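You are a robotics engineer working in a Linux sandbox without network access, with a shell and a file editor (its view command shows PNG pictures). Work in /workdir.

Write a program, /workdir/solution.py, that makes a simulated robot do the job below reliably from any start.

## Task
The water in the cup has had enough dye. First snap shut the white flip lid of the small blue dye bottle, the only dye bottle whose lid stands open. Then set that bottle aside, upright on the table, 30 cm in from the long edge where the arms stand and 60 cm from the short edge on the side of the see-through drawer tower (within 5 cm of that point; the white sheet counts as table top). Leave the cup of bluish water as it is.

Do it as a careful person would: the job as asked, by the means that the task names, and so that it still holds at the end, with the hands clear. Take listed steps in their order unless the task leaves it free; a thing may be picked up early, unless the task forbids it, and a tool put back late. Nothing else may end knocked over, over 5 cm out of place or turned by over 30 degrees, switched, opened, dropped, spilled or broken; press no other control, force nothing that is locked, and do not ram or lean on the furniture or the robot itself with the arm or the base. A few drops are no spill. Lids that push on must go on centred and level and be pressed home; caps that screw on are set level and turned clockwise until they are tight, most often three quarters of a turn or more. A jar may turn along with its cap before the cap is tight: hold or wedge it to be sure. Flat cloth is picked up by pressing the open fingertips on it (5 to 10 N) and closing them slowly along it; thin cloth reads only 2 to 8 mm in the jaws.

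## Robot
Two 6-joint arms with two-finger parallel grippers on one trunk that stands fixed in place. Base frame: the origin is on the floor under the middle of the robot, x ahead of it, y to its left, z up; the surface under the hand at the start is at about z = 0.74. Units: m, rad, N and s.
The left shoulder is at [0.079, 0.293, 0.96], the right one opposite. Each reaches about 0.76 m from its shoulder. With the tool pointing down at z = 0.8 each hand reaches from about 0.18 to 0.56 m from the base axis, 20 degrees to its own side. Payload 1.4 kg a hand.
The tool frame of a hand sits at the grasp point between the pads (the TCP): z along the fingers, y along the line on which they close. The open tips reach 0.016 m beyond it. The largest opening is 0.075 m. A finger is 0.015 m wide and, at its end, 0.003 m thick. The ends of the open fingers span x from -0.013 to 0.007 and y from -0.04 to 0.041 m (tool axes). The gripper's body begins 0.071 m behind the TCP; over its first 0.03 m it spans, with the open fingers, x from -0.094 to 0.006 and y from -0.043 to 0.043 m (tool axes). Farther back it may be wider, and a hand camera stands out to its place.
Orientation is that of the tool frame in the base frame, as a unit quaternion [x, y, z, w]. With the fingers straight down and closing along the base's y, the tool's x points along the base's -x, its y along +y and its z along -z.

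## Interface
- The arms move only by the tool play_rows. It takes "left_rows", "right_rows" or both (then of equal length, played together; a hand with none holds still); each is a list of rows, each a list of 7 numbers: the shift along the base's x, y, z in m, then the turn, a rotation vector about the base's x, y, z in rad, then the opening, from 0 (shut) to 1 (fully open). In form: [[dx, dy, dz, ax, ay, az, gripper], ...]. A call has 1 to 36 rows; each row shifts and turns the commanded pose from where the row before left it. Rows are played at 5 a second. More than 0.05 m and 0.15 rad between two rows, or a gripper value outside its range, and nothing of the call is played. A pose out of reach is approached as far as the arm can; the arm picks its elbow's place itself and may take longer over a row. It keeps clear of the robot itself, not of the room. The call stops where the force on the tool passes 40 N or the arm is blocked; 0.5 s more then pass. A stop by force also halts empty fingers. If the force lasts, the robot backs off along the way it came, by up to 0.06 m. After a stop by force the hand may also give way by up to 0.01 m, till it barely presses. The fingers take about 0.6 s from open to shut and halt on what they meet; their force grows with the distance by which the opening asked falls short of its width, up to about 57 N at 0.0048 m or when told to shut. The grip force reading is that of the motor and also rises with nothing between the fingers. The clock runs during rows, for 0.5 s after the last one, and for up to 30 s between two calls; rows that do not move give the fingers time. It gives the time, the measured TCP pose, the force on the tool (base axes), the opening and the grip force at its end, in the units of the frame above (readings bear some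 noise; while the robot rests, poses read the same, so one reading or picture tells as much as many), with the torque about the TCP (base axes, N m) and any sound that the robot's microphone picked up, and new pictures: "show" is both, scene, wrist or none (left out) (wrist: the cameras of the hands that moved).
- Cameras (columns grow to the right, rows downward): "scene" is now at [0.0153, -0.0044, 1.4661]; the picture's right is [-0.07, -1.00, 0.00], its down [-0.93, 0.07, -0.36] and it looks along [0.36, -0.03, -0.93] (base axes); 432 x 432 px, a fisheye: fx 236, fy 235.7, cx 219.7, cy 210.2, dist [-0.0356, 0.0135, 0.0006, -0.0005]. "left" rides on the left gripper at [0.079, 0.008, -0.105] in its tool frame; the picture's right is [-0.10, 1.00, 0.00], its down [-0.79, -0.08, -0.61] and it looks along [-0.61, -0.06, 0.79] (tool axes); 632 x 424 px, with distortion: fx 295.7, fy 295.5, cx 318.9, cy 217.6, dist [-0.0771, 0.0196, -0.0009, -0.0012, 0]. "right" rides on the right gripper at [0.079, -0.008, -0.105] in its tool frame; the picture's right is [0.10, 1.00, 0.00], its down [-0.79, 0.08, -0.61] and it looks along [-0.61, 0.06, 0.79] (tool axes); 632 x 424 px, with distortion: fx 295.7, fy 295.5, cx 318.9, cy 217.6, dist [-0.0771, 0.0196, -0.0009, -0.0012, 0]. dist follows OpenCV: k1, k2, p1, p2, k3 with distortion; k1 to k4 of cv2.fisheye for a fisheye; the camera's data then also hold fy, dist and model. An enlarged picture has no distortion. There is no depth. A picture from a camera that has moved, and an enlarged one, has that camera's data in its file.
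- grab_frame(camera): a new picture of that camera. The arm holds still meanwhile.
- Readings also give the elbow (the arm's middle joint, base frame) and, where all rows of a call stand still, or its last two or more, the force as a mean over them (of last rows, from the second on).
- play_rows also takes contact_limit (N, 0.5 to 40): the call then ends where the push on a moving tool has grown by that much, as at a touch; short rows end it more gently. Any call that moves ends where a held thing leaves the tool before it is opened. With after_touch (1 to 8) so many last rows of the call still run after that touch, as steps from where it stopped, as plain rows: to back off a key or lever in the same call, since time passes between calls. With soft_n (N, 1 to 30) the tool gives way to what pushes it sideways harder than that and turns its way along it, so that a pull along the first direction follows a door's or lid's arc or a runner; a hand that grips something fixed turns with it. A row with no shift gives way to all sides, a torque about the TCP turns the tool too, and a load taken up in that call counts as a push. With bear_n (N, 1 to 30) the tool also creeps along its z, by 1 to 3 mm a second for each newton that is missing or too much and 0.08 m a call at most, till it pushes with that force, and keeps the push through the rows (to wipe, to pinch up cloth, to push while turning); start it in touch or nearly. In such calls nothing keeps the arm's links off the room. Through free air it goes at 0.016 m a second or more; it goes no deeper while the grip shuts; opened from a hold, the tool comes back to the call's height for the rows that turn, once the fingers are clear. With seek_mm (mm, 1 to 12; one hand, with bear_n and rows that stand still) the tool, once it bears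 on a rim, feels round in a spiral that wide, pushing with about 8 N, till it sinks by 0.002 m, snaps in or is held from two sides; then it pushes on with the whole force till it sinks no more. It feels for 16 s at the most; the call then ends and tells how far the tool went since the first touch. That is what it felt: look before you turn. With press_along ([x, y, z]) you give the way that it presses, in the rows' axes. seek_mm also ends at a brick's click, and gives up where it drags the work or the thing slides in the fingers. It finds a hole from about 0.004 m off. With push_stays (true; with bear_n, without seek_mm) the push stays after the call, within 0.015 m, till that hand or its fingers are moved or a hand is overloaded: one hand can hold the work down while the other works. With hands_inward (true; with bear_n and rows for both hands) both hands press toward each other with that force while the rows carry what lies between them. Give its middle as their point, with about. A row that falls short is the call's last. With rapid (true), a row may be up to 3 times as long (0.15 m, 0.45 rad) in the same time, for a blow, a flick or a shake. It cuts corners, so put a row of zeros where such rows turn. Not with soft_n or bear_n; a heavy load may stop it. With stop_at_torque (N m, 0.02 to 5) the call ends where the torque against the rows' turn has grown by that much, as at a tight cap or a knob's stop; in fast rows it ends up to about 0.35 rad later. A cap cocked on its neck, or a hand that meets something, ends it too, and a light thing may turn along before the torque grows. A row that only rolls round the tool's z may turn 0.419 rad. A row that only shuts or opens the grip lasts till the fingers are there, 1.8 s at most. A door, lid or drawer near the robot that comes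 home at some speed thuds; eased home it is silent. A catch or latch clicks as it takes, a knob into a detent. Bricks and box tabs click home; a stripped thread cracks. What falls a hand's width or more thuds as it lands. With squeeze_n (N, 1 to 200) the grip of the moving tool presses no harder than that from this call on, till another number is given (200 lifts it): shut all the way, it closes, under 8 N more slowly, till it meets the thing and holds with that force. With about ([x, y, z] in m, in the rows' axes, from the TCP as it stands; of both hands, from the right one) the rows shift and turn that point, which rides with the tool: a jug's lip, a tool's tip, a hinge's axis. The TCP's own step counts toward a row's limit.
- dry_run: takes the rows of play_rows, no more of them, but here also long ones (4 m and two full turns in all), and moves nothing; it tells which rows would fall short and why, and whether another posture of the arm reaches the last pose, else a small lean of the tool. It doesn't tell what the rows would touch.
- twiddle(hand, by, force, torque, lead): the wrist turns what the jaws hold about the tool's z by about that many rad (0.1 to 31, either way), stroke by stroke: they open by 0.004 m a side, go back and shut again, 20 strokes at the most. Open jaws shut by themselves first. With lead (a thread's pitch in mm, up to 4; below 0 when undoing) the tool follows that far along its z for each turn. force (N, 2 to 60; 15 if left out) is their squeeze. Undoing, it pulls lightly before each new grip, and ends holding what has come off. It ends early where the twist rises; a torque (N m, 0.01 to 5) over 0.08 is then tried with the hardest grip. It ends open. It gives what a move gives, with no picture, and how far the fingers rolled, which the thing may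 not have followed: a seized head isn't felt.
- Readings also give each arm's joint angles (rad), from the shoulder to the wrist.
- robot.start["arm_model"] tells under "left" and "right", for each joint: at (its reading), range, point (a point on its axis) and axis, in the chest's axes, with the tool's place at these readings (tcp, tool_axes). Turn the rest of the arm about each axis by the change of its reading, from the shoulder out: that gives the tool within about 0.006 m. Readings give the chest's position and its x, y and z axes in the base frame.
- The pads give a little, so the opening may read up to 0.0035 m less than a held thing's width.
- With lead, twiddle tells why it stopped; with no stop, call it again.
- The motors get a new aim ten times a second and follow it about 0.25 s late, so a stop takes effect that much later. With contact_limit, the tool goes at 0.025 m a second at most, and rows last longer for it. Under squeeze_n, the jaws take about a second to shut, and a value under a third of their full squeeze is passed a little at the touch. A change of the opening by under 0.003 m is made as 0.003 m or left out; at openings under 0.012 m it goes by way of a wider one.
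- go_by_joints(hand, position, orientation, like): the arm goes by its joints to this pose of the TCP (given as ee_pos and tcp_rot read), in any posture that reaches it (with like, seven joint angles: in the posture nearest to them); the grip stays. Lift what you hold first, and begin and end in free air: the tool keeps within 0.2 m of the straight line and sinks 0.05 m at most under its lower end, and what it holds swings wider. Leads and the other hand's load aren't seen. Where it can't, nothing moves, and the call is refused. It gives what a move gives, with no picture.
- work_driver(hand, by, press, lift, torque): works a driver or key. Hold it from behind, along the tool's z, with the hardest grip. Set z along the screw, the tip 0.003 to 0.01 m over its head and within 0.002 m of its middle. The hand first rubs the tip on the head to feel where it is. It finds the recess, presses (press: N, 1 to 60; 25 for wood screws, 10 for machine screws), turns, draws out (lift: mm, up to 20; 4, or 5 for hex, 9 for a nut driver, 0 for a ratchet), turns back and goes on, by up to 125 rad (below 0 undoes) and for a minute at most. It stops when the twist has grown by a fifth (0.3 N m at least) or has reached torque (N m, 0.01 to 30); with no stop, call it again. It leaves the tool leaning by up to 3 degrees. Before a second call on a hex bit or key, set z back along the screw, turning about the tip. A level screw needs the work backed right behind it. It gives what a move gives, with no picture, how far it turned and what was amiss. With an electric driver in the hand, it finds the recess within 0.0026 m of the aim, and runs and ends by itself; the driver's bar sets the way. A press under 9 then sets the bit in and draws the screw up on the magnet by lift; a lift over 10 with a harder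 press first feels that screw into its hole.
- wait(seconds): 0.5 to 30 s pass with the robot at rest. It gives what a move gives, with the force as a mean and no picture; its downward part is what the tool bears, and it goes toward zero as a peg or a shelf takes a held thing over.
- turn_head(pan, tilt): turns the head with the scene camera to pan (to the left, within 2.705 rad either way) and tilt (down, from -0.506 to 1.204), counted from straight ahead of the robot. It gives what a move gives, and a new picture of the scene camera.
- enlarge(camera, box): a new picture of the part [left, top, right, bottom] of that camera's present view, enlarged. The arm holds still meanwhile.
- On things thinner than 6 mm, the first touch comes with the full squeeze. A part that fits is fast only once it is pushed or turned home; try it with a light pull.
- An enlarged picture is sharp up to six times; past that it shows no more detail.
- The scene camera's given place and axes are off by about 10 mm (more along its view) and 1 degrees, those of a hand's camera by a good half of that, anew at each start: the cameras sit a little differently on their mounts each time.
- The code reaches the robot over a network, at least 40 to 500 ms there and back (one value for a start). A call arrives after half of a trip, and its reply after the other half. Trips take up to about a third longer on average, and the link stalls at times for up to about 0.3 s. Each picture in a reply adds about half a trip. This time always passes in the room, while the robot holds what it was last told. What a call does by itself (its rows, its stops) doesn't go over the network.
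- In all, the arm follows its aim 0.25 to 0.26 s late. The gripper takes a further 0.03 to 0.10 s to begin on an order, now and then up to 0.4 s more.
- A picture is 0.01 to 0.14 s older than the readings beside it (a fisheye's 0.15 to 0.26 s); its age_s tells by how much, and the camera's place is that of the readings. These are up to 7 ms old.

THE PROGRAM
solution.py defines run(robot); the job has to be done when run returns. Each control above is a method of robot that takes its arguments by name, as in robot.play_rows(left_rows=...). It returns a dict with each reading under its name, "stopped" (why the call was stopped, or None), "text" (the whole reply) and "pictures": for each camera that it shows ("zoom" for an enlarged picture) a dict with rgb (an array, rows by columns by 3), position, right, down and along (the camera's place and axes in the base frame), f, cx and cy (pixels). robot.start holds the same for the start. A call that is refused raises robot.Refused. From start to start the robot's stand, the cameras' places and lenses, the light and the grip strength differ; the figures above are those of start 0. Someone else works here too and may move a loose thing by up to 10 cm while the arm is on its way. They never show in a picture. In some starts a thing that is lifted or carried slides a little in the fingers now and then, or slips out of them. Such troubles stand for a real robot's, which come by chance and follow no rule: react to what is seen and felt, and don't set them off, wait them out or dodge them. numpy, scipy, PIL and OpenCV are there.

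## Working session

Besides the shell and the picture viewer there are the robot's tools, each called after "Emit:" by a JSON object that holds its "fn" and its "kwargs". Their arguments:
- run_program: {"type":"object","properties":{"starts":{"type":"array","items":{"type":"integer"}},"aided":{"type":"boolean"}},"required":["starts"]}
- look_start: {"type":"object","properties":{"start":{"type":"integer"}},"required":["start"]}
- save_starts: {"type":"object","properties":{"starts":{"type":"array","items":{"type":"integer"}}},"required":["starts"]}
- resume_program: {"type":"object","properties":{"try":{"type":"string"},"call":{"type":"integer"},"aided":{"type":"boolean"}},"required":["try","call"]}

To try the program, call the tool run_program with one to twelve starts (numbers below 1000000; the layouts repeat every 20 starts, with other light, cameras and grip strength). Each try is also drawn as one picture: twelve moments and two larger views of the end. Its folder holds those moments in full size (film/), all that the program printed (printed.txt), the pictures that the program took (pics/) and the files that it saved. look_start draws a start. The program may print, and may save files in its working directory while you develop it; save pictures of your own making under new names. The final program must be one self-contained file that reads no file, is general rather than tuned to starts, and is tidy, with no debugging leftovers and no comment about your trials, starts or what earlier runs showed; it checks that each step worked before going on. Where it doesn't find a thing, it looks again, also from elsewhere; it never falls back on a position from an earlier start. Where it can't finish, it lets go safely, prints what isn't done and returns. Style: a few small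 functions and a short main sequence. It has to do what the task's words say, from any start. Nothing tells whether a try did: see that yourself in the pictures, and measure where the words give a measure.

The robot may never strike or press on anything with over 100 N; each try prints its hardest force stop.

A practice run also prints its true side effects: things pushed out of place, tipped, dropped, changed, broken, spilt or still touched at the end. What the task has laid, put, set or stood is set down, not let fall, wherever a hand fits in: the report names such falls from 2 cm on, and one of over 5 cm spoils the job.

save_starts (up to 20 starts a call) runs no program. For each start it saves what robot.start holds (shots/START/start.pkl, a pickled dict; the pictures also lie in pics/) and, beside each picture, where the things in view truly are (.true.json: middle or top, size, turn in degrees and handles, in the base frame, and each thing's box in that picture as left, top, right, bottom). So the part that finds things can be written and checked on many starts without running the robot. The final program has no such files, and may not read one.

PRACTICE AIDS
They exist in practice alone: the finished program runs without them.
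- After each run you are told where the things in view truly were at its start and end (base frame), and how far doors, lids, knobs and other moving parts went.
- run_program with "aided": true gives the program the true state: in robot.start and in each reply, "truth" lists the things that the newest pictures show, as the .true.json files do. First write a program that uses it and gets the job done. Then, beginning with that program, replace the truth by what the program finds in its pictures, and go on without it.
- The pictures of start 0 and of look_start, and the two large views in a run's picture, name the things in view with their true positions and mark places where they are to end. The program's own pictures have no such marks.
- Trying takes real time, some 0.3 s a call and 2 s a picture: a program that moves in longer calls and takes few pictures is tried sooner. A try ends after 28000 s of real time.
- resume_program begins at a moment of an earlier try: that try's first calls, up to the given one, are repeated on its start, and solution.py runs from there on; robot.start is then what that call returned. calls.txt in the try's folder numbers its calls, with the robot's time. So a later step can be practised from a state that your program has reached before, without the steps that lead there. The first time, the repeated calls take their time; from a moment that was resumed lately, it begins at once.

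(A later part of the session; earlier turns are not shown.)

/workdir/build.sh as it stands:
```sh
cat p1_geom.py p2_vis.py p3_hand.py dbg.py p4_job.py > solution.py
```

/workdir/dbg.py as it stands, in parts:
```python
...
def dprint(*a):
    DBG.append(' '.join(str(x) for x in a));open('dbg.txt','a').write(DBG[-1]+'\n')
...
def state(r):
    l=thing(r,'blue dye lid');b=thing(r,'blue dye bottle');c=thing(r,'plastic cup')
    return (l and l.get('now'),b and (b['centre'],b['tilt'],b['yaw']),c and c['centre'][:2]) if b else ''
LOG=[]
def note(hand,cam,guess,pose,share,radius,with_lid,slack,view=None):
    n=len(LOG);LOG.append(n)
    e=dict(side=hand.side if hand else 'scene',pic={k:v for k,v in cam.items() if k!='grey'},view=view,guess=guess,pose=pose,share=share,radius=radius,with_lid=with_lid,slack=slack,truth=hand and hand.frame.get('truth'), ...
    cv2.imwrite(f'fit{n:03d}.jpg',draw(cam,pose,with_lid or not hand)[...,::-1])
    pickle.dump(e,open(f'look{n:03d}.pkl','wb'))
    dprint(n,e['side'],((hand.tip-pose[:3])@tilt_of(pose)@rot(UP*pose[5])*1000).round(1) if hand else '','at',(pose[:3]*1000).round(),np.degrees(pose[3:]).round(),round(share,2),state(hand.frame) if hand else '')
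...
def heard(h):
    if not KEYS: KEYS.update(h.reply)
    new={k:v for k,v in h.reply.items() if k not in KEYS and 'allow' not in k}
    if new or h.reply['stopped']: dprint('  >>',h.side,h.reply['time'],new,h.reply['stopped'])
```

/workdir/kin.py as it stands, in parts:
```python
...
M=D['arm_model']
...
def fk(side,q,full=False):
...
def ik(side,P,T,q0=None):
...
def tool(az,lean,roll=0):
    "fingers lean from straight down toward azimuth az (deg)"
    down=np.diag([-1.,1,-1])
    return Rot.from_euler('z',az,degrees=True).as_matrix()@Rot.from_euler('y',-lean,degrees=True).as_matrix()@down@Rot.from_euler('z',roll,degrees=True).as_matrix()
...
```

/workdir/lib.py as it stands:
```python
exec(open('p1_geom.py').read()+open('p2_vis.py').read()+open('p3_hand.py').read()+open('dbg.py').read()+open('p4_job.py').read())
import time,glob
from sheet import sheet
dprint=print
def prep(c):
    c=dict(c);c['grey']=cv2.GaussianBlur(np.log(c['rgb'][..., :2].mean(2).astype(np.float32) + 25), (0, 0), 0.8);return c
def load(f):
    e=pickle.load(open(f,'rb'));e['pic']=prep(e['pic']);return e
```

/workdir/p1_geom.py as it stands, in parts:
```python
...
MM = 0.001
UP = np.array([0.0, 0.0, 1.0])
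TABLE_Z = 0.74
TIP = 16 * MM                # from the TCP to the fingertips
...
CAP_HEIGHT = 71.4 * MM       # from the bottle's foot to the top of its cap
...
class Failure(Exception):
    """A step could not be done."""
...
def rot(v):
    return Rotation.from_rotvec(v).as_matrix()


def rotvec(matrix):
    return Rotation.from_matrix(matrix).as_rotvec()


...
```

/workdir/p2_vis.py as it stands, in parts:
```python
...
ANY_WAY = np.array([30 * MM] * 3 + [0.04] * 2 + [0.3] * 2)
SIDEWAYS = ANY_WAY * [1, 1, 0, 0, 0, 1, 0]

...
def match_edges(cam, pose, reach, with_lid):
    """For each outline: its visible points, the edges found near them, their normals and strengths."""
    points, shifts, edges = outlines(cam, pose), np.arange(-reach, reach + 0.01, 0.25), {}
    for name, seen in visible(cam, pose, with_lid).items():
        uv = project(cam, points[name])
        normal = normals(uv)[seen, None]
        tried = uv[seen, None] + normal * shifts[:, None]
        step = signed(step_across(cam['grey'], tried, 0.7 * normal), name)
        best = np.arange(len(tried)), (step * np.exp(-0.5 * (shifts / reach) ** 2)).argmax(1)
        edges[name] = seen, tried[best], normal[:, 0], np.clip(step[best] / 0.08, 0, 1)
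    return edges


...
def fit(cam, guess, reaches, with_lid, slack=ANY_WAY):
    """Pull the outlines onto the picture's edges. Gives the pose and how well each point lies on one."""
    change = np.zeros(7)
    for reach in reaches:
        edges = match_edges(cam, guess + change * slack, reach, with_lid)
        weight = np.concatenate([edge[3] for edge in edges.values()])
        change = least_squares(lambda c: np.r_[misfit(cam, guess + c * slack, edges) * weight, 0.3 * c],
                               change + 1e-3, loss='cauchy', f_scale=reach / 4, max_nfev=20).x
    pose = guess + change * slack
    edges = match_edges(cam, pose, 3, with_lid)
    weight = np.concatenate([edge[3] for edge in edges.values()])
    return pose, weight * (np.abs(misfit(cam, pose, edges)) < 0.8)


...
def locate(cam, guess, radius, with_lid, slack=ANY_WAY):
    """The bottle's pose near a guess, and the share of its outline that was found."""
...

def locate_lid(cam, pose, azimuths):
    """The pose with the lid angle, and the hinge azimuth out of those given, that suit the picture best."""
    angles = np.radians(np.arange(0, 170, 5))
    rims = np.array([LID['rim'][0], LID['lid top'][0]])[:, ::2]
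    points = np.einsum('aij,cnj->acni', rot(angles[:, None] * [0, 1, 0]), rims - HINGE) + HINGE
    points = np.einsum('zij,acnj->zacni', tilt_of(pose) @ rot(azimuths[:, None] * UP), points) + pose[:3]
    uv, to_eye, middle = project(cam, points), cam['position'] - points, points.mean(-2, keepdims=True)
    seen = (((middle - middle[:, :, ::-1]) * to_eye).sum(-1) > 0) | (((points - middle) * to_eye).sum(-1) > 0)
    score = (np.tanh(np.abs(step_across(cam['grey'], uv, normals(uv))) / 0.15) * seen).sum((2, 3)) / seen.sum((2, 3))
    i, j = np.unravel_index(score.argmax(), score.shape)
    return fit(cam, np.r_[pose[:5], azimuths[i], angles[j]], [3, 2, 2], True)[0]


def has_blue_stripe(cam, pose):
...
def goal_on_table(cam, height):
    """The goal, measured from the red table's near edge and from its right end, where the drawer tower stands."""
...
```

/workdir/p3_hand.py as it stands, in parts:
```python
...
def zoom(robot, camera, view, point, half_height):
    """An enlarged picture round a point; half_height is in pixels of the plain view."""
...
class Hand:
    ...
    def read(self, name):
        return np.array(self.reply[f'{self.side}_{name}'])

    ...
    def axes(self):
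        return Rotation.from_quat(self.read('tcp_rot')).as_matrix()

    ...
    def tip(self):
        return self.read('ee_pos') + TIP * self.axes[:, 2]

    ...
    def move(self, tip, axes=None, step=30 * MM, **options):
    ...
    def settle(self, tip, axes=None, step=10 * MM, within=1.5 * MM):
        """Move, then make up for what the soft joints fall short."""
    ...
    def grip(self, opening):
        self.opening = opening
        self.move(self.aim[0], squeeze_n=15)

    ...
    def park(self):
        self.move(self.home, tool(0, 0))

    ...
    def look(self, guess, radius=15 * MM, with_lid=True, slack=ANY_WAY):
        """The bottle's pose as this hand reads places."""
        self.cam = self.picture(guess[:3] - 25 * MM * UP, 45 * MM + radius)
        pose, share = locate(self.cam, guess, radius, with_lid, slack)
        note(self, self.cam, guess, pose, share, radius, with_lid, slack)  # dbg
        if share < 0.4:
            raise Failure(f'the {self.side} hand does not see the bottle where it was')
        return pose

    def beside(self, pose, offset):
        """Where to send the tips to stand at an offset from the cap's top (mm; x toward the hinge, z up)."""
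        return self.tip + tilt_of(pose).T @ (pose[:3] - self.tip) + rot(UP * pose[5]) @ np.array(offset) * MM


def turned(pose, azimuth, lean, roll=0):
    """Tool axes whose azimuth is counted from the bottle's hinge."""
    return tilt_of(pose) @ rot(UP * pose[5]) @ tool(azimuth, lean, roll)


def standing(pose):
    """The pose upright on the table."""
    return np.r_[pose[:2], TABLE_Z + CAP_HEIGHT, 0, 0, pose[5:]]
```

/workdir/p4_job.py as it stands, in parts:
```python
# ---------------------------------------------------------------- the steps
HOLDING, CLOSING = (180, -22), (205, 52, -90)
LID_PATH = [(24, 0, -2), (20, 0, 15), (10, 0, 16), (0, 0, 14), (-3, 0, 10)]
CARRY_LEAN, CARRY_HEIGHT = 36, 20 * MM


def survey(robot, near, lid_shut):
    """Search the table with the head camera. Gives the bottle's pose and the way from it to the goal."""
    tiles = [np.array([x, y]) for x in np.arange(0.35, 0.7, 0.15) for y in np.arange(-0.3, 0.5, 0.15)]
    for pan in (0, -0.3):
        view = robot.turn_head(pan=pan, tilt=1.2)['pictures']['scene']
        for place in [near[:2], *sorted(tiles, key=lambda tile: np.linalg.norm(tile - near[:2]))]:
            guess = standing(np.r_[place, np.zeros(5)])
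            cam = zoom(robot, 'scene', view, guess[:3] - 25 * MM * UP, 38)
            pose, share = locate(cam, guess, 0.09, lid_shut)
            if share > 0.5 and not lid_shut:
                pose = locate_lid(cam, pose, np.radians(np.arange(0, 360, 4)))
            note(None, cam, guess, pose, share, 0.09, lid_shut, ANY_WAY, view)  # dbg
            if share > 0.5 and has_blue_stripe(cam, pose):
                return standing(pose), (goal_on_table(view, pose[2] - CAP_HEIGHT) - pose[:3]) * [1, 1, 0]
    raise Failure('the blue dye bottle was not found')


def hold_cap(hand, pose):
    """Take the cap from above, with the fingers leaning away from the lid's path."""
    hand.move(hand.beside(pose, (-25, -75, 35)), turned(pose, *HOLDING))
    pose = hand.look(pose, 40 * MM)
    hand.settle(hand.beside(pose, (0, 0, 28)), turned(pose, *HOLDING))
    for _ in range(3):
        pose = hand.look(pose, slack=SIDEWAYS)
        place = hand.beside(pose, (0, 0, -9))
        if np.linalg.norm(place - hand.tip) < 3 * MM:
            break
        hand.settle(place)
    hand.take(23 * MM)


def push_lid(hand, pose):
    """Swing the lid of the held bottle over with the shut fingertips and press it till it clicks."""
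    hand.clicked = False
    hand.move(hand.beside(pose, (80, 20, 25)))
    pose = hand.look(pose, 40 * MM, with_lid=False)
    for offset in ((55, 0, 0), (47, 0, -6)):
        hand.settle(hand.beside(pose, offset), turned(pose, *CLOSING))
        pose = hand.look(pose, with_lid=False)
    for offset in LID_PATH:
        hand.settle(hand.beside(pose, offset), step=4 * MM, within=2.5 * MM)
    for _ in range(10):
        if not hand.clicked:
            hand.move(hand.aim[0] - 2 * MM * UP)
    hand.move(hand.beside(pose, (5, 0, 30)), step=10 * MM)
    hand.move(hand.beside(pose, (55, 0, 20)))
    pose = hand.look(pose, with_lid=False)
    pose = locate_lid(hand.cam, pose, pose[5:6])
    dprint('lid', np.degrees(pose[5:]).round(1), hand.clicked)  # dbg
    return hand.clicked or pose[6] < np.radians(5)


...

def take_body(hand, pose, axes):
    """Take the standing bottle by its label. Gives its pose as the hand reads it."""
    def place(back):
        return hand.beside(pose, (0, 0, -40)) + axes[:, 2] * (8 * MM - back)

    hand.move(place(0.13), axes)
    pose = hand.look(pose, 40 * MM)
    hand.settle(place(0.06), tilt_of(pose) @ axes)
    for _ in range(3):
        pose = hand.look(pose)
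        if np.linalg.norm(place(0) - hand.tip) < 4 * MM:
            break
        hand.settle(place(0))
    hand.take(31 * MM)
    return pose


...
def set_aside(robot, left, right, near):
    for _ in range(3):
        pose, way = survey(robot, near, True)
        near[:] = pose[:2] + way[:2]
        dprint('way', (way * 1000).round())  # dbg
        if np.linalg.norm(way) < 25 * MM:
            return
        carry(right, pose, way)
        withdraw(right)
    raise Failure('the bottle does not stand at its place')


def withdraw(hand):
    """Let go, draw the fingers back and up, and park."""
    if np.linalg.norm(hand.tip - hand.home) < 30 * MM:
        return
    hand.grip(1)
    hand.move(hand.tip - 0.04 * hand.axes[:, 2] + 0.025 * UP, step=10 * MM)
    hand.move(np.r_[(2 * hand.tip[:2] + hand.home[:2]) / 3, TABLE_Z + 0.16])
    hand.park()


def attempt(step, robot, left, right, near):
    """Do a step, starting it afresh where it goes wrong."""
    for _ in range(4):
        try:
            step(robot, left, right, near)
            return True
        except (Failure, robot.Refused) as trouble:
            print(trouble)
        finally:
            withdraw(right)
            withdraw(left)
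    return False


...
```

View /workdir/view/a.png

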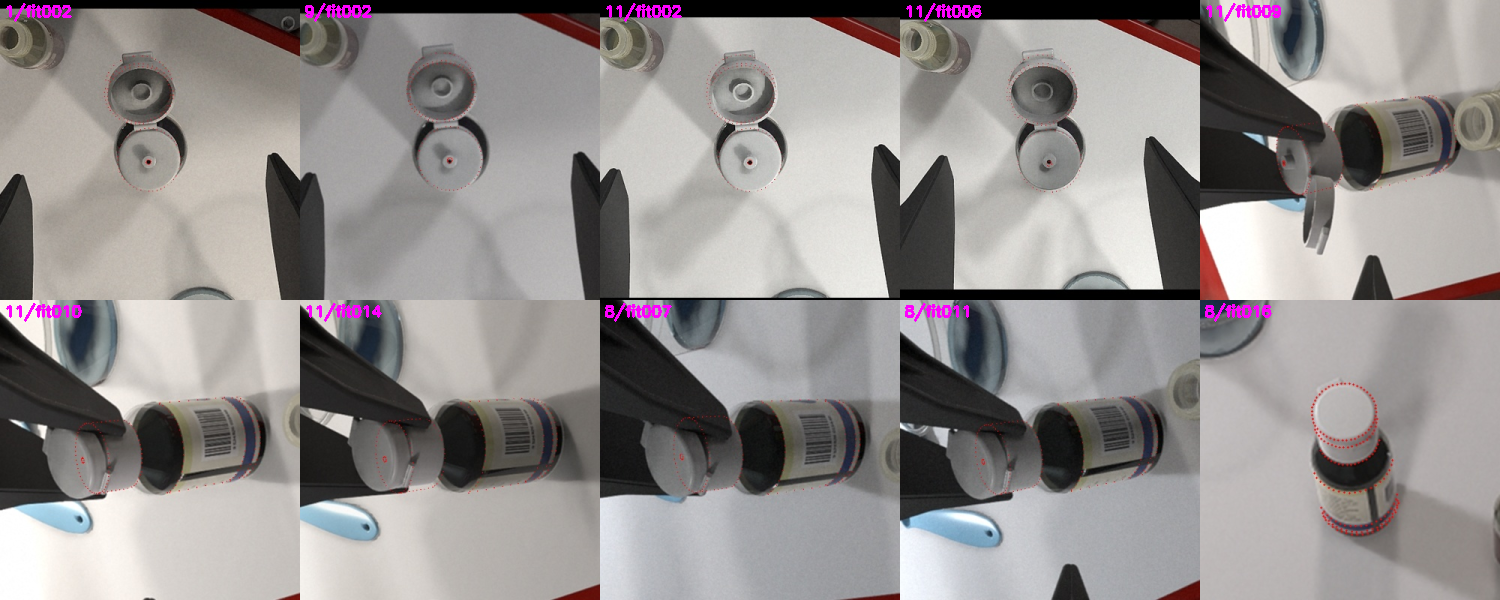

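```bash
cd /workdir && python3 - <<'E'
import kin,numpy as np
np.set_printoptions(precision=3,suppress=True,linewidth=200)
exec(open('lib.py').read())
m=kin.M['right'];print(np.degrees(m['range']).round().tolist())
def show(side,tip,T,q0=None):
    q,e=kin.ik(side,tip-TIP*T[:,2],T,q0);P,_,pts=kin.fk(side,q,True)
    return q,e,pts
def path(side,wps,n=6):
    q=None
    for (p0,T0),(p1,T1) in zip(wps,wps[1:]):
        out=[]
        for s in np.linspace(0,1,n):
            T=rot(rotvec(T1@T0.T)*s)@T0;q,e,pts=show(side,p0+(p1-p0)*s,T,q)
            out.append((round(np.hypot(pts[4][0]-0.06,abs(pts[4][1])-0.3),2),round(np.hypot(pts[5][0]-0.06,abs(pts[5][1])-0.3),2),round(e,3)))
        print([tuple(float(x) for x in o) for o in out],np.degrees(q).round())
for B in ((0.322,0.06),(0.322,0.01),(0.372,0.06)):
    pose=np.array([*B,0.812,0,0,np.radians(208),2.6]);at=lambda o:pose[:3]+rot(UP*pose[5])@np.array(o)*MM
    Tc=turned(pose,*CLOSING);home=(np.array([0.24,-0.24,0.97]),tool(0,0))
    print(B);path('right',[home,(at((110,60,60)),Tc)])
    path('right',[home,(at((10,80,130)),tool(50,0,-45)),(at((60,10,40)),Tc),(at((50,0,-6)),Tc)])
E
cat > t9.py <<'E'
exec(open('lib.py').read())
import sys
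rng=np.random.default_rng(0)
src=open('p2_vis.py').read()
for level in (0.08,0.04):
  exec(src.replace('step[best] / 0.08','step[best] / %g'%level))
  pos=[];neg=[]
  for s in (0,1,8,9,10,11):
    es=[load(f) for f in sorted(glob.glob(f'runs/014_start{s}/look*.pkl'))[:8]]
    for e in [e for e in es if e['slack'][2]==0][:2]:
        pos.append(locate(e['pic'],e['guess'],0.015,True,SIDEWAYS)[1])
        g=e['guess'].copy();a=rng.uniform(0,6.3);g[:2]+=0.045*np.array([np.cos(a),np.sin(a)])
        neg.append(locate(e['pic'],g,0.015,True,SIDEWAYS)[1])
  print(level,np.round(pos,2),np.round(neg,2))
E
python3 t9.py
```

```text
[[-148.0, 173.0], [-88.0, 118.0], [0.0, 0.0], [2.0, 175.0], [-88.0, 88.0], [2.0, 178.0], [-118.0, 118.0]]
(0.322, 0.06)
[(0.23, 0.27, 0.0), (0.2, 0.26, 0.0), (0.18, 0.24, 0.0), (0.16, 0.23, 0.0), (0.14, 0.22, 0.0), (0.12, 0.21, 0.0)] [ 67. -15.   0. 166. -22. 101. -81.]
[(0.23, 0.27, 0.0), (0.27, 0.31, 0.0), (0.31, 0.35, 0.0), (0.36, 0.4, 0.0), (0.4, 0.42, 0.0), (0.39, 0.4, 0.0)] [ 49.  39.   0.  57.  84.  90. -46.]
[(0.39, 0.4, 0.0), (0.37, 0.36, 0.0), (0.33, 0.34, 0.0), (0.28, 0.33, 0.0), (0.23, 0.31, 0.0), (0.19, 0.28, 0.0)] [ 69.   8.   0. 153. -31. 102. -80.]
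[(0.19, 0.28, 0.0), (0.2, 0.28, 0.0), (0.2, 0.28, 0.0), (0.2, 0.29, 0.0), (0.21, 0.29, 0.0), (0.21, 0.29, 0.0)] [ 69.  23.   0. 151. -45. 102. -80.]
(0.322, 0.01)
[(0.23, 0.27, 0.0), (0.2, 0.25, 0.0), (0.17, 0.23, 0.0), (0.13, 0.21, 0.0), (0.1, 0.18, 0.0), (0.08, 0.16, 0.0)] [ 59. -32.   0. 174. -13.  94. -87.]
[(0.23, 0.27, 0.0), (0.27, 0.31, 0.0), (0.3, 0.34, 0.0), (0.34, 0.38, 0.0), (0.37, 0.41, 0.0), (0.4, 0.43, 0.0)] [ 44.  29.   0.  73.  78.  90. -51.]
[(0.4, 0.43, 0.0), (0.34, 0.39, 0.0), (0.29, 0.35, 0.0), (0.24, 0.31, 0.0), (0.19, 0.27, 0.0), (0.15, 0.23, 0.0)] [ 64.  -1.   0. 163. -33.  98. -83.]
[(0.15, 0.23, 0.0), (0.15, 0.23, 0.0), (0.15, 0.24, 0.0), (0.16, 0.24, 0.0), (0.16, 0.24, 0.0), (0.16, 0.25, 0.0)] [ 64.  19.   0. 162. -52.  99. -83.]
(0.372, 0.06)
[(0.23, 0.27, 0.0), (0.21, 0.26, 0.0), (0.19, 0.26, 0.0), (0.17, 0.25, 0.0), (0.15, 0.23, 0.0), (0.15, 0.23, 0.0)] [ 54.  -8.   0. 161. -25.  91. -89.]
[(0.23, 0.27, 0.0), (0.28, 0.32, 0.0), (0.33, 0.37, 0.0), (0.38, 0.42, 0.0), (0.43, 0.45, 0.0), (0.43, 0.44, 0.007)] [ 44.  48.   0.  43.  88.  90. -51.]
[(0.43, 0.44, 0.007), (0.4, 0.4, 0.0), (0.36, 0.38, 0.0), (0.3, 0.37, 0.0), (0.26, 0.34, 0.0), (0.22, 0.3, 0.0)] [ 59.  12.   0. 148. -31.  95. -86.]
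[(0.22, 0.3, 0.0), (0.22, 0.3, 0.0), (0.22, 0.3, 0.0), (0.22, 0.31, 0.0), (0.23, 0.31, 0.0), (0.23, 0.31, 0.0)] [ 60.  26.   0. 146. -43.  95. -86.]
0.08 [0.56 0.47 0.4  0.4  0.59 0.61 0.3  0.33 0.44 0.6  0.36 0.49] [0.12 0.09 0.09 0.08 0.12 0.09 0.1  0.15 0.08 0.07 0.14 0.09]
0.04 [0.59 0.49 0.44 0.42 0.64 0.64 0.33 0.36 0.5  0.62 0.39 0.54] [0.08 0.12 0.21 0.14 0.09 0.16 0.14 0.23 0.11 0.12 0.19 0.18]
```

```bash
cd /workdir && cat > t10.py <<'E'
import kin,numpy as np
from scipy.spatial import cKDTree
exec(open('lib.py').read())
def box(a,b,s=4):
    return np.stack(np.meshgrid(*[np.linspace(x,y,max(2,int(abs(y-x)/s)+1)) for x,y in zip(a,b)]),-1).reshape(-1,3)
def gripper(w):
    P=[]
    for z in np.arange(16,-51,-2.):
        xm=np.interp(-z,[-16,26,38,42],[-5,-49,-70,-90]);th=np.interp(-z,[-16,4,50],[3,6.5,27])
        for s in(-1,1): P.append(box((xm,s*w/2,z),(5,s*(w/2+th),z),3))
    P.append(box((-94,-55,-76),(6,55,-62)))
    c=box((-76,-30,-200),(-16,30,-76));P.append(c[np.hypot(c[:,0]+46,c[:,1])<=30])
    P.append(box((-16,-10,-130),(80,10,-114)));P.append(box((76,-20,-130),(100,20,-104)))
    return np.concatenate(P)-[0,0,16]
G0,G1=gripper(0),gripper(22)
for hl in (-22,-30):
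  H=cKDTree(G1@tool(180,hl).T+[0,0,-9])
  for roll in(-90,90):
    for g,lean in((25,52),(10,52),(0,52),(-10,52),(10,45),(25,45),(45,52),(60,52),(45,45)):
        T=tool(180+g,lean,roll);d=[]
        for p in((47,0,-6),(20,0,15),(10,0,16),(0,0,14),(5,0,30)):
            Q=G0@T.T+p;far=G0[:,2]<-25
            d.append(int(H.query(Q[far])[0].min()))
        out=[]
        for B in ((0.322,0.06),(0.322,0.01),(0.372,0.06)):
            pose=np.array([*B,0.812,0,0,np.radians(208),2.6]);Tc=turned(pose,180+g,lean,roll)
            q,e=kin.ik('right',pose[:3]+rot(UP*pose[5])@np.array((50,0,-5))*MM-TIP*Tc[:,2],Tc);out.append(int(np.degrees(q[3])) if e<2e-3 else -1)
            if B[1]==0.01:qq=np.degrees(q).round()
        if hl==-22 or roll==-90 and g in(25,10): print(hl,roll,g,lean,'clear',d,'elbow',out,qq)
E
python3 t10.py
```

```text
-22 -90 25 52 clear [55, 24, 20, 18, 5] elbow [150, 161, 145] [ 64.  18.   0. 162. -52.  99. -83.]
-22 -90 10 52 clear [58, 26, 21, 19, 6] elbow [143, 154, 139] [ 72.  20.   0. 155. -42. 116. -68.]
-22 -90 0 52 clear [59, 27, 22, 20, 7] elbow [136, 148, 133] [ 75.  22.   0. 148. -31. 125. -57.]
-22 -90 -10 52 clear [57, 25, 21, 19, 6] elbow [127, 140, 125] [ 77.  24.   0. 140. -18. 132. -45.]
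-22 -90 10 45 clear [48, 18, 13, 12, 1] elbow [138, 150, 134] [ 70.  15.   0. 150. -26. 112. -66.]
-22 -90 25 45 clear [46, 16, 12, 12, 0] elbow [145, 156, 140] [ 63.  13.   0. 156. -34.  97. -83.]
-22 -90 45 52 clear [52, 23, 19, 18, 5] elbow [154, 163, 147] [  50.   17.    0.  164.  -50.   72. -104.]
-22 -90 60 52 clear [50, 23, 20, 15, 7] elbow [151, -1, -1] [  43.   17.    0.  161.  -41.   58. -118.]
-22 -90 45 45 clear [43, 14, 10, 12, 0] elbow [149, 158, 141] [  52.   11.    0.  159.  -32.   75. -105.]
-22 90 25 52 clear [52, 24, 20, 14, 5] elbow [153, 161, 144] [ 41.  18.   0. 162. -51.  81.  83.]
-22 90 10 52 clear [57, 25, 21, 19, 6] elbow [154, 164, 147] [ 51.  17.   0. 164. -53. 100.  98.]
-22 90 0 52 clear [59, 27, 22, 20, 7] elbow [152, 163, 146] [ 58.  16.   0. 163. -47. 113. 110.]
-22 90 -10 52 clear [58, 26, 21, 19, 6] elbow [-1, -1, -1] [ 62.  16.   0. 161. -41. 122. 118.]
-22 90 10 45 clear [47, 17, 12, 12, 1] elbow [149, 158, 142] [ 50.  11.   0. 159. -34.  99.  99.]
-22 90 25 45 clear [45, 16, 11, 11, 0] elbow [147, 156, 139] [ 42.  13.   0. 156. -33.  82.  82.]
-22 90 45 52 clear [40, 20, 11, 3, 6] elbow [145, 151, 134] [ 32.  21.   0. 152. -36.  59.  62.]
-22 90 60 52 clear [19, 3, 0, 0, 0] elbow [134, 140, 122] [ 29.  24.   0. 140. -18.  47.  44.]
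-22 90 45 45 clear [32, 14, 6, 0, 0] elbow [140, 146, 129] [ 34.  17.   0. 147. -22.  64.  60.]
-30 -90 25 52 clear [58, 39, 33, 27, 18] elbow [150, 161, 145] [ 64.  18.   0. 162. -52.  99. -83.]
-30 -90 10 52 clear [61, 42, 35, 30, 21] elbow [143, 154, 139] [ 72.  20.   0. 155. -42. 116. -68.]
-30 -90 10 45 clear [59, 31, 25, 22, 11] elbow [138, 150, 134] [ 70.  15.   0. 150. -26. 112. -66.]
-30 -90 25 45 clear [57, 29, 23, 20, 9] elbow [145, 156, 140] [ 63.  13.   0. 156. -34.  97. -83.]
```

```bash
cd /workdir && python3 - <<'E'
s=open('p2_vis.py').read()
s=s.replace('''    change = np.zeros(7)
''','''    change, slack = np.zeros(7), slack * [1, 1, 1, 1, 1, with_lid and guess[6] > AJAR, with_lid]
''')
s=s.replace('''SIDEWAYS = ''','''AJAR = np.radians(25)        # a lid open by less than this needs only a press
SIDEWAYS = ''')
s=s.replace('''    return fit(cam, np.r_[pose[:5], azimuths[i], angles[j]], [3, 2, 2], True)[0]''','''    pose, hits = fit(cam, np.r_[pose[:5], azimuths[i], angles[j]], [3, 2, 2], True)
    return pose, hits.mean()''')
s=s.replace('''def locate_lid(cam, pose, azimuths):
    """The pose with the lid angle, and the hinge azimuth out of those given, that suit the picture best."""
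    angles = np.radians(np.arange(0, 170, 5))''','''def locate_lid(cam, pose):
    """The pose with the hinge azimuth and lid angle that suit the picture best, and the share found."""
    azimuths, angles = np.radians(np.arange(0, 360, 4)), np.radians(np.arange(0, 170, 5))''')
open('p2_vis.py','w').write(s)
s=open('p3_hand.py').read()
s=s.replace("if share < 0.4:","if share < (0.22 if slack is SIDEWAYS else 0.4):")
open('p3_hand.py','w').write(s)
s=open('p4_job.py').read()
s=s.replace("(205, 52, -90)","(186, 52, -90)")
s=s.replace("(0, 0, 14), (-3, 0, 10)]","(-4, 0, 16)]")
a=s.index('def survey(');b=s.index('def hold_cap')
s=s[:a]+'''def survey(robot, near):
    """Search the table with the head camera. Gives the bottle's pose and the way from it to the goal."""
    tiles = [np.array([x, y]) for x in np.arange(0.35, 0.7, 0.15) for y in np.arange(-0.3, 0.5, 0.15)]
    for pan in (0, -0.3):
        view = robot.turn_head(pan=pan, tilt=1.2)['pictures']['scene']
        for place in [near[:2], *sorted(tiles, key=lambda tile: np.linalg.norm(tile - near[:2]))]:
            guess = standing(np.r_[place, 0, 0, 0, HANDY_AZIMUTH, 0])
            cam = zoom(robot, 'scene', view, guess[:3] - 25 * MM * UP, 38)
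            found = locate(cam, guess, 0.09, True), locate_lid(cam, locate(cam, guess, 0.09, False)[0])
            pose, share = max(found, key=lambda entry: entry[1])
            dprint('shut/open', [(round(q, 2), np.degrees(p[5:]).round()) for p, q in found])  # dbg
            note(None, cam, guess, pose, share, 0.09, True, ANY_WAY, view)  # dbg
            if share > 0.5 and has_blue_stripe(cam, pose):
                return standing(pose), (goal_on_table(view, pose[2] - CAP_HEIGHT) - pose[:3]) * [1, 1, 0]
    raise Failure('the blue dye bottle was not found')


'''+s[b:]
a=s.index('def push_lid(');b=s.index('def take_body')
s=s[:a]+'''def swing_lid(hand, pose):
    """Swing the lid over with the shut fingertips, from underneath to on top of it."""
    pose = hand.look(pose, 40 * MM, with_lid=False)
    for offset in ((55, 0, 5), (47, 0, -6)):
        hand.settle(hand.beside(pose, offset), turned(pose, *CLOSING))
        pose = hand.look(pose, with_lid=False)
    for offset in LID_PATH:
        hand.settle(hand.beside(pose, offset), step=4 * MM, within=2.5 * MM)


def press_lid(hand):
    """Press down in small steps till the catch clicks."""
    for _ in range(14):
        if not hand.clicked:
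            hand.move(hand.aim[0] - 2.5 * MM * UP)
            dprint('press', hand.read('contact_force'), (hand.tip * 1000).round(1), ((hand.aim[0] - hand.tip) * 1000).round(1), state(hand.robot.grab_frame(camera='right')))  # dbg
    hand.move(hand.tip + 12 * MM * UP, step=4 * MM)
    hand.move(hand.aim[0] - 70 * MM * hand.axes[:, 2], step=15 * MM)
    if not hand.clicked:
        raise Failure('the lid does not click shut')


def shut_lid(robot, left, right, near):
    pose, _ = survey(robot, near)
    near[:] = pose[:2]
    right.opening = 0
    right.move(pose[:3] + [0, -0.09, 0.12], tool(30, 20, -45))
    right.move(right.beside(pose, (65, 10, 40)), turned(pose, *CLOSING))
    if pose[6] > AJAR:
        hold_cap(left, pose)
    swing_lid(right, pose)
    left.grip(1)
    press_lid(right)


'''+s[b:]
s=s.replace("survey(robot, near, True)","survey(robot, near)")
s=s.replace("CARRY_LEAN, CARRY","HANDY_AZIMUTH = np.radians(210)\nCARRY_LEAN, CARRY")
s=s.replace('''            withdraw(right)
            withdraw(left)''','''            withdraw(left)
            withdraw(right)''')
s=s.replace('''    hand.grip(1)
    hand.move(hand.tip - 0.04 * hand.axes[:, 2] + 0.025 * UP, step=10 * MM)
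    hand.move(np.r_[(2 * hand.tip[:2] + hand.home[:2]) / 3, TABLE_Z + 0.16])
    hand.park()''','''    if hand.read('grip_width') > 10 * MM:
        hand.grip(1)
    rise = TABLE_Z + 0.11 - hand.tip[2]
    if rise > 0:
        hand.move(hand.tip + rise * UP - 0.03 * hand.axes[:, 2] * [1, 1, 0], step=10 * MM)
    hand.move(np.r_[hand.tip[:2] + [0, 0.06 * np.sign(hand.home[1])], TABLE_Z + 0.17], tool(0, 0))
    hand.opening = 1
    hand.park()''')
open('p4_job.py','w').write(s)
s=open('dbg.py').read()
s=s.replace("'allow' not in k}","'allow' not in k and 'so far' not in k}")
s=s.replace("c and c['centre'][:2])","c and (c['centre'][:2],c['yaw']))")
open('dbg.py','w').write(s)
E
sh build.sh
```

```text
(no output)
```

```bash
cd /workdir && ls && cat build.sh && wc -l p*.py dbg.py solution.py && cat p1_geom.py p2_vis.py
```

```text
base.py
build.sh
dbg.py
exp.py
fits.pkl
kin.py
lib.py
old
ov.py
p1_geom.py
p2_vis.py
p3_hand.py
p4_job.py
pics
runs
sheet.py
shots
solution.py
start0
t1.py
t10.py
t2.py
t3.py
t4.py
t5.py
t6.py
t7.py
t8.py
t9.py
view
vis.py
cat p1_geom.py p2_vis.py p3_hand.py dbg.py p4_job.py > solution.py
   59 p1_geom.py
  225 p2_vis.py
  117 p3_hand.py
  160 p4_job.py
   29 dbg.py
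  590 solution.py
 1180 total
"""Snap the blue dye bottle's lid shut, then set the bottle aside."""
import cv2
import numpy as np
from scipy.ndimage import map_coordinates
from scipy.optimize import least_squares
from scipy.spatial.transform import Rotation

MM = 0.001
UP = np.array([0.0, 0.0, 1.0])
TABLE_Z = 0.74
TIP = 16 * MM                # from the TCP to the fingertips
FROM_LONG_EDGE, FROM_SHORT_EDGE = 0.30, 0.60
CAP_HEIGHT = 71.4 * MM       # from the bottle's foot to the top of its cap
HINGE = np.array([12.5, 0, 0.65]) * MM


class Failure(Exception):
    """A step could not be done."""


# ---------------------------------------------------------------- geometry

def unit(v):
    return v / np.linalg.norm(v, axis=-1, keepdims=True)


def rot(v):
    return Rotation.from_rotvec(v).as_matrix()


def rotvec(matrix):
    return Rotation.from_matrix(matrix).as_rotvec()


def tool(azimuth, lean, roll=0):
    """Tool axes with the fingers leaning from straight down toward an azimuth (degrees)."""
    return Rotation.from_euler('ZYZ', [azimuth, 180 - lean, roll], degrees=True).as_matrix()


def project(cam, points):
    """Pixels at which a camera sees points of the base frame."""
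    local = (points - cam['position']) @ np.array([cam['right'], cam['down'], cam['along']]).T
    xy = local[..., :2] / local[..., 2:]
    r = np.linalg.norm(xy, axis=-1, keepdims=True) + 1e-9
    if cam.get('model') == 'fisheye':
        xy = xy / r * np.arctan(r) * np.polyval([*cam['dist'][::-1], 1], np.arctan(r) ** 2)
    elif cam.get('model') == 'radial':
        xy = xy * (1 + cam['dist'][0] * r ** 2 + cam['dist'][1] * r ** 4)
    return xy * [cam['f'], cam.get('fy', cam['f'])] + [cam['cx'], cam['cy']]


def sample(image, uv):
    return map_coordinates(image, [uv[..., 1], uv[..., 0]], order=1, mode='nearest')


def step_across(image, uv, across):
    return sample(image, uv + across) - sample(image, uv - across)


# ---------------------------------------------------------------- seeing the bottle
# A pose of the bottle is [middle of the cap's top (3), tilt (2), azimuth of the hinge, lid angle].

def ring(radius, z, n=48):
    a = np.linspace(0, 2 * np.pi, n, endpoint=False)
    return np.c_[radius * np.cos(a), radius * np.sin(a), np.full(n, z)] * MM


# Circles on the bottle, with the sign of the step in brightness outward across them (0: either).
BODY = {'label foot': (ring(15.7, -65.1), -1), 'stripe foot': (ring(15.7, -62.7), 1),
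        'stripe top': (ring(15.7, -57.5), -1), 'label top': (ring(15.7, -27.9), 1),
        'cap foot': (ring(11.5, -13.2), -1), 'cap top': (ring(11.5, 0), 0),
        'spout': (ring(0.85, 3.5, 12), 1)}
LID = {'rim': (ring(11.5, 0.65), 0), 'inner rim': (ring(10.6, 0.65), 0), 'lid top': (ring(11.5, 5.95), 0)}
SIDES = {'label sides': (15.7, -66, -26), 'cap sides': (11.5, -14, 1)}    # radius, from, to
SIGN = {name: sign for name, (_, sign) in {**BODY, **LID}.items()}
# How far a fit may change each part of a pose.
ANY_WAY = np.array([30 * MM] * 3 + [0.04] * 2 + [0.3] * 2)
AJAR = np.radians(25)        # a lid open by less than this needs only a press
SIDEWAYS = ANY_WAY * [1, 1, 0, 0, 0, 1, 0]


def tilt_of(pose):
    return rot([pose[3], pose[4], 0])


def outlines(cam, pose):
    """Closed curves in the base frame along which the camera may see an edge."""
    axes, swing = tilt_of(pose) @ rot(UP * pose[5]), rot([0, pose[6], 0])
    local = {name: points for name, (points, _) in BODY.items()}
    local.update({name: (points - HINGE) @ swing.T + HINGE for name, (points, _) in LID.items()})
    eye = (cam['position'] - pose[:3]) @ axes
    for name, (radius, low, high) in SIDES.items():
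        spread = np.arccos(min(0.9, radius * MM / np.hypot(*eye[:2])))
        z = np.linspace(low, high, 10)
        a = np.arctan2(eye[1], eye[0]) + np.repeat([spread, -spread], 10)
        local[name] = np.c_[radius * np.cos(a), radius * np.sin(a), np.r_[z, z[::-1]]] * MM
    return {name: points @ axes.T + pose[:3] for name, points in local.items()}


def normals(uv):
    """Outward normals of closed curves in a picture."""
    along = unit(np.roll(uv, -1, -2) - np.roll(uv, 1, -2))
    across = np.stack([along[..., 1], -along[..., 0]], -1)
    return across * np.sign(((uv - uv.mean(-2, keepdims=True)) * across).sum((-1, -2), keepdims=True))


def behind(uv, *outlines):
    hull = cv2.convexHull(np.concatenate(outlines).astype(np.float32))
    return np.array([cv2.pointPolygonTest(hull, point, True) > -2 for point in uv.tolist()])


def visible(cam, pose, with_lid):
    """Which points of each circle the camera can see."""
    points = outlines(cam, pose)
    uv = {name: project(cam, p) for name, p in points.items()}
    facing = {name: (unit(p - p.mean(0)) * unit(cam['position'] - p)).sum(1) for name, p in points.items()}
    seen = {name: (facing[name] > 0.1) | (name in ('cap top', 'spout')) for name in BODY}
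    from_aside = abs(unit(cam['position'] - pose[:3]) @ tilt_of(pose)[:, 2]) < 0.85
    seen.update({name: np.isin(np.arange(20) % 10, range(1, 9)) & from_aside for name in SIDES})
    for name in ('label foot', 'stripe foot', 'stripe top', 'label top', 'label sides'):
        seen[name] &= ~behind(uv[name], uv['cap foot'], uv['cap top'])
    if with_lid:
        for name in seen:
            seen[name] &= ~behind(uv[name], uv['rim'], uv['lid top'])
        rim = points['rim'].mean(0)
        from_inside = (rim - points['lid top'].mean(0)) @ (cam['position'] - rim) > 0
        seen['rim'] = (facing['rim'] > 0.02) | from_inside
        seen['inner rim'] = np.full(len(uv['inner rim']), from_inside)
        seen['lid top'] = (facing['lid top'] > 0.02) | (not from_inside)
    return seen


def signed(step, name):
    return step * SIGN[name] if SIGN.get(name) else np.abs(step)


def match_edges(cam, pose, reach, with_lid):
    """For each outline: its visible points, the edges found near them, their normals and strengths."""
    points, shifts, edges = outlines(cam, pose), np.arange(-reach, reach + 0.01, 0.25), {}
    for name, seen in visible(cam, pose, with_lid).items():
        uv = project(cam, points[name])
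        normal = normals(uv)[seen, None]
        tried = uv[seen, None] + normal * shifts[:, None]
        step = signed(step_across(cam['grey'], tried, 0.7 * normal), name)
        best = np.arange(len(tried)), (step * np.exp(-0.5 * (shifts / reach) ** 2)).argmax(1)
        edges[name] = seen, tried[best], normal[:, 0], np.clip(step[best] / 0.08, 0, 1)
    return edges


def misfit(cam, pose, edges):
    points = outlines(cam, pose)
    return np.concatenate([((project(cam, points[name][seen]) - found) * normal).sum(1)
                           for name, (seen, found, normal, _) in edges.items()])


def fit(cam, guess, reaches, with_lid, slack=ANY_WAY):
    """Pull the outlines onto the picture's edges. Gives the pose and how well each point lies on one."""
    change, slack = np.zeros(7), slack * [1, 1, 1, 1, 1, with_lid and guess[6] > AJAR, with_lid]
    for reach in reaches:
        edges = match_edges(cam, guess + change * slack, reach, with_lid)
        weight = np.concatenate([edge[3] for edge in edges.values()])
        change = least_squares(lambda c: np.r_[misfit(cam, guess + c * slack, edges) * weight, 0.3 * c],
                               change + 1e-3, loss='cauchy', f_scale=reach / 4, max_nfev=20).x
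    pose = guess + change * slack
    edges = match_edges(cam, pose, 3, with_lid)
    weight = np.concatenate([edge[3] for edge in edges.values()])
    return pose, weight * (np.abs(misfit(cam, pose, edges)) < 0.8)


def pixels_per_mm(cam, pose):
    return cam['f'] * MM / np.linalg.norm(pose[:3] - cam['position'])


def shift_scores(cam, pose, slopes, cell, size, with_lid):
    """How well the outlines lie on edges, for each shift in the picture by whole cells."""
    points, scores = outlines(cam, pose), []
    for name, seen in visible(cam, pose, with_lid).items():
        uv = project(cam, points[name])
        for place, normal in zip(((uv[seen][::2] + 0.5) / cell - 0.5).tolist(), normals(uv)[seen][::2].tolist()):
            step = sum(cv2.getRectSubPix(slope, (size, size), place) * n for slope, n in zip(slopes, normal))
            scores.append(np.tanh(signed(step, name) / 0.15))
    return np.mean(scores, axis=0)


def candidates(cam, guesses, radius, with_lid, count):
    """Poses within a radius of the guesses, across the line of sight, that suit the picture best."""
    cell, half = 0.7 * pixels_per_mm(cam, guesses[0]), int(radius / MM / 0.7)
    small = cv2.resize(cv2.GaussianBlur(cam['grey'], (0, 0), 0.35 * cell), None, fx=1 / cell, fy=1 / cell)
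    slopes = [np.pad(2 * slope[1:-1, 1:-1], 1) for slope in np.gradient(small)[::-1]]
    scores = np.array([shift_scores(cam, pose, slopes, cell, 2 * half + 1, with_lid) for pose in guesses])
    for _ in range(count):
        i, v, u = np.unravel_index(scores.argmax(), scores.shape)
        scores[:, max(v - 6, 0):v + 7, max(u - 6, 0):u + 7] = -1
        depth = (guesses[i][:3] - cam['position']) @ cam['along']
        shift = ((u - half) * cam['right'] + (v - half) * cam['down']) * cell * depth / cam['f']
        yield np.r_[guesses[i][:3] + shift, guesses[i][3:]]


def merit(found):
    return np.sum(found[1] - 0.3)


def locate(cam, guess, radius, with_lid, slack=ANY_WAY):
    """The bottle's pose near a guess, and the share of its outline that was found."""
    sight = np.r_[unit(guess[:3] - cam['position']), np.zeros(4)]
    guesses = [guess + sight * radius * k for k in ((0, -0.3, 0.3, -0.6, 0.6) if slack[2] else (0,))]
    reaches = [max(2, mm * pixels_per_mm(cam, guess)) for mm in (2, 1.2, 0.7, 0.5)]
    fits = [fit(cam, pose, reaches, with_lid, slack) for pose in candidates(cam, guesses, radius, with_lid, 5)]
    pose, _ = max(fits, key=merit)
    nod = np.r_[0, 0, 0, unit(np.cross(sight[:3], UP))[:2], 0, 0] * (slack > 0)
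    fits += [fit(cam, pose + nod * angle, [3, 2, 2], with_lid, slack) for angle in (-0.05, -0.025, 0.025, 0.05)]
    pose, hits = max(fits, key=merit)
    return pose, hits.mean()


def locate_lid(cam, pose):
    """The pose with the hinge azimuth and lid angle that suit the picture best, and the share found."""
    azimuths, angles = np.radians(np.arange(0, 360, 4)), np.radians(np.arange(0, 170, 5))
    rims = np.array([LID['rim'][0], LID['lid top'][0]])[:, ::2]
    points = np.einsum('aij,cnj->acni', rot(angles[:, None] * [0, 1, 0]), rims - HINGE) + HINGE
    points = np.einsum('zij,acnj->zacni', tilt_of(pose) @ rot(azimuths[:, None] * UP), points) + pose[:3]
    uv, to_eye, middle = project(cam, points), cam['position'] - points, points.mean(-2, keepdims=True)
    seen = (((middle - middle[:, :, ::-1]) * to_eye).sum(-1) > 0) | (((points - middle) * to_eye).sum(-1) > 0)
    score = (np.tanh(np.abs(step_across(cam['grey'], uv, normals(uv))) / 0.15) * seen).sum((2, 3)) / seen.sum((2, 3))
    i, j = np.unravel_index(score.argmax(), score.shape)
    pose, hits = fit(cam, np.r_[pose[:5], azimuths[i], angles[j]], [3, 2, 2], True)
    return pose, hits.mean()


def has_blue_stripe(cam, pose):
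    points, seen = outlines(cam, pose), visible(cam, pose, True)['stripe top']
    blueness = []
    for share in (0.5, 2.5):
        uv = project(cam, points['stripe foot'] + share * (points['stripe top'] - points['stripe foot']))[seen]
        red, green, blue = (sample(cam['rgb'][..., channel].astype(float), uv) + 10 for channel in range(3))
        blueness.append(np.median(np.log(blue / np.maximum(red, green))))
    dprint('blueness', np.round(blueness, 2))  # dbg
    return blueness[0] - blueness[1] > 0.06


def finger_offset(cam, tip, axes, width):
    """Where a hand camera sees the open fingertips, from where they are read (tool axes), and how well."""
    grey = cv2.GaussianBlur(np.log(cam['rgb'].max(2).astype(np.float32) + 25), (0, 0), 1.0)
    outline = np.array([(5, 6.5, -20), (5, 3, -0.7), (5, 2.6, 0), (5, 1, 0), (-5, 1, 0)]) * MM + [0, width / 2, 0]
    points, across = [], []
    for side in (-1, 1):
        corners = tip + (outline * [1, side, 1]) @ axes.T
        for first, n in ((0, 12), (2, 5), (3, 10)):
            points.append(np.linspace(*corners[first:first + 2], n))
            du, dv = unit(np.diff(project(cam, corners[first:first + 2]), axis=0)[0])
            across.append(np.tile([-dv * side, du * side], (n, 1)))
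    points, across = np.concatenate(points), np.concatenate(across)
    sight = unit(tip - cam['position'])
    ways, offset = np.array([axes[:, 1], np.cross(axes[:, 1], sight), 4 * sight]), np.zeros(3)
    for step, n, gap in ((0.5 * MM, 28, 2.5), (0.1 * MM, 8, 1.2)):
        k = np.arange(-n, n + 1)
        tried = offset + np.stack(np.meshgrid(k, k, np.arange(-10, 11)), -1).reshape(-1, 3) * step @ ways
        score = np.tanh(step_across(grey, project(cam, tried[:, None] + points), gap * across) / 0.5).mean(1)
        offset = tried[score.argmax()]
    return offset @ axes, score.max()


# ---------------------------------------------------------------- seeing the table

def goal_on_table(cam, height):
    """The goal, measured from the red table's near edge and from its right end, where the drawer tower stands."""
    colour = np.log(cam['rgb'].astype(np.float32) + 8)
    redness = colour[..., 0] - colour[..., 1:].mean(2)
    ahead, leftward = np.arange(0, 1.2, 3 * MM), np.arange(-1.1, 1.1, 3 * MM)
    grid = np.stack([*np.meshgrid(ahead, leftward, indexing='ij'), np.full((len(ahead), len(leftward)), height)], -1)
    level = 0.6 * np.percentile(sample(redness, project(cam, grid)), 90)
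    found = []
    for turn in rot(np.radians(np.arange(-15, 15.1, 0.5))[:, None] * UP):
        red = sample(redness, project(cam, grid @ turn.T)) > level
        rows, columns = red.mean(1), red.mean(0)
        near, right = np.argmax(rows > 0.3 * rows.max()), np.argmax(columns > 0.2 * columns.max())
        found.append((rows[near:near + 3].mean() - rows[near - 3:near].sum() / 3, turn, near, right))
    sharpness, turn, near, right = max(found, key=lambda entry: entry[0])
    dprint('table', round(level, 2), round(sharpness, 2), np.degrees(rotvec(turn)[2]).round(1), ahead[near].round(3), leftward[right].round(3))  # dbg
    if sharpness < 0.1 or near == 0 or right == 0:
        raise Failure("the table's edges were not found")
    return turn @ [ahead[near] + FROM_LONG_EDGE, leftward[right] + FROM_SHORT_EDGE, height]
```

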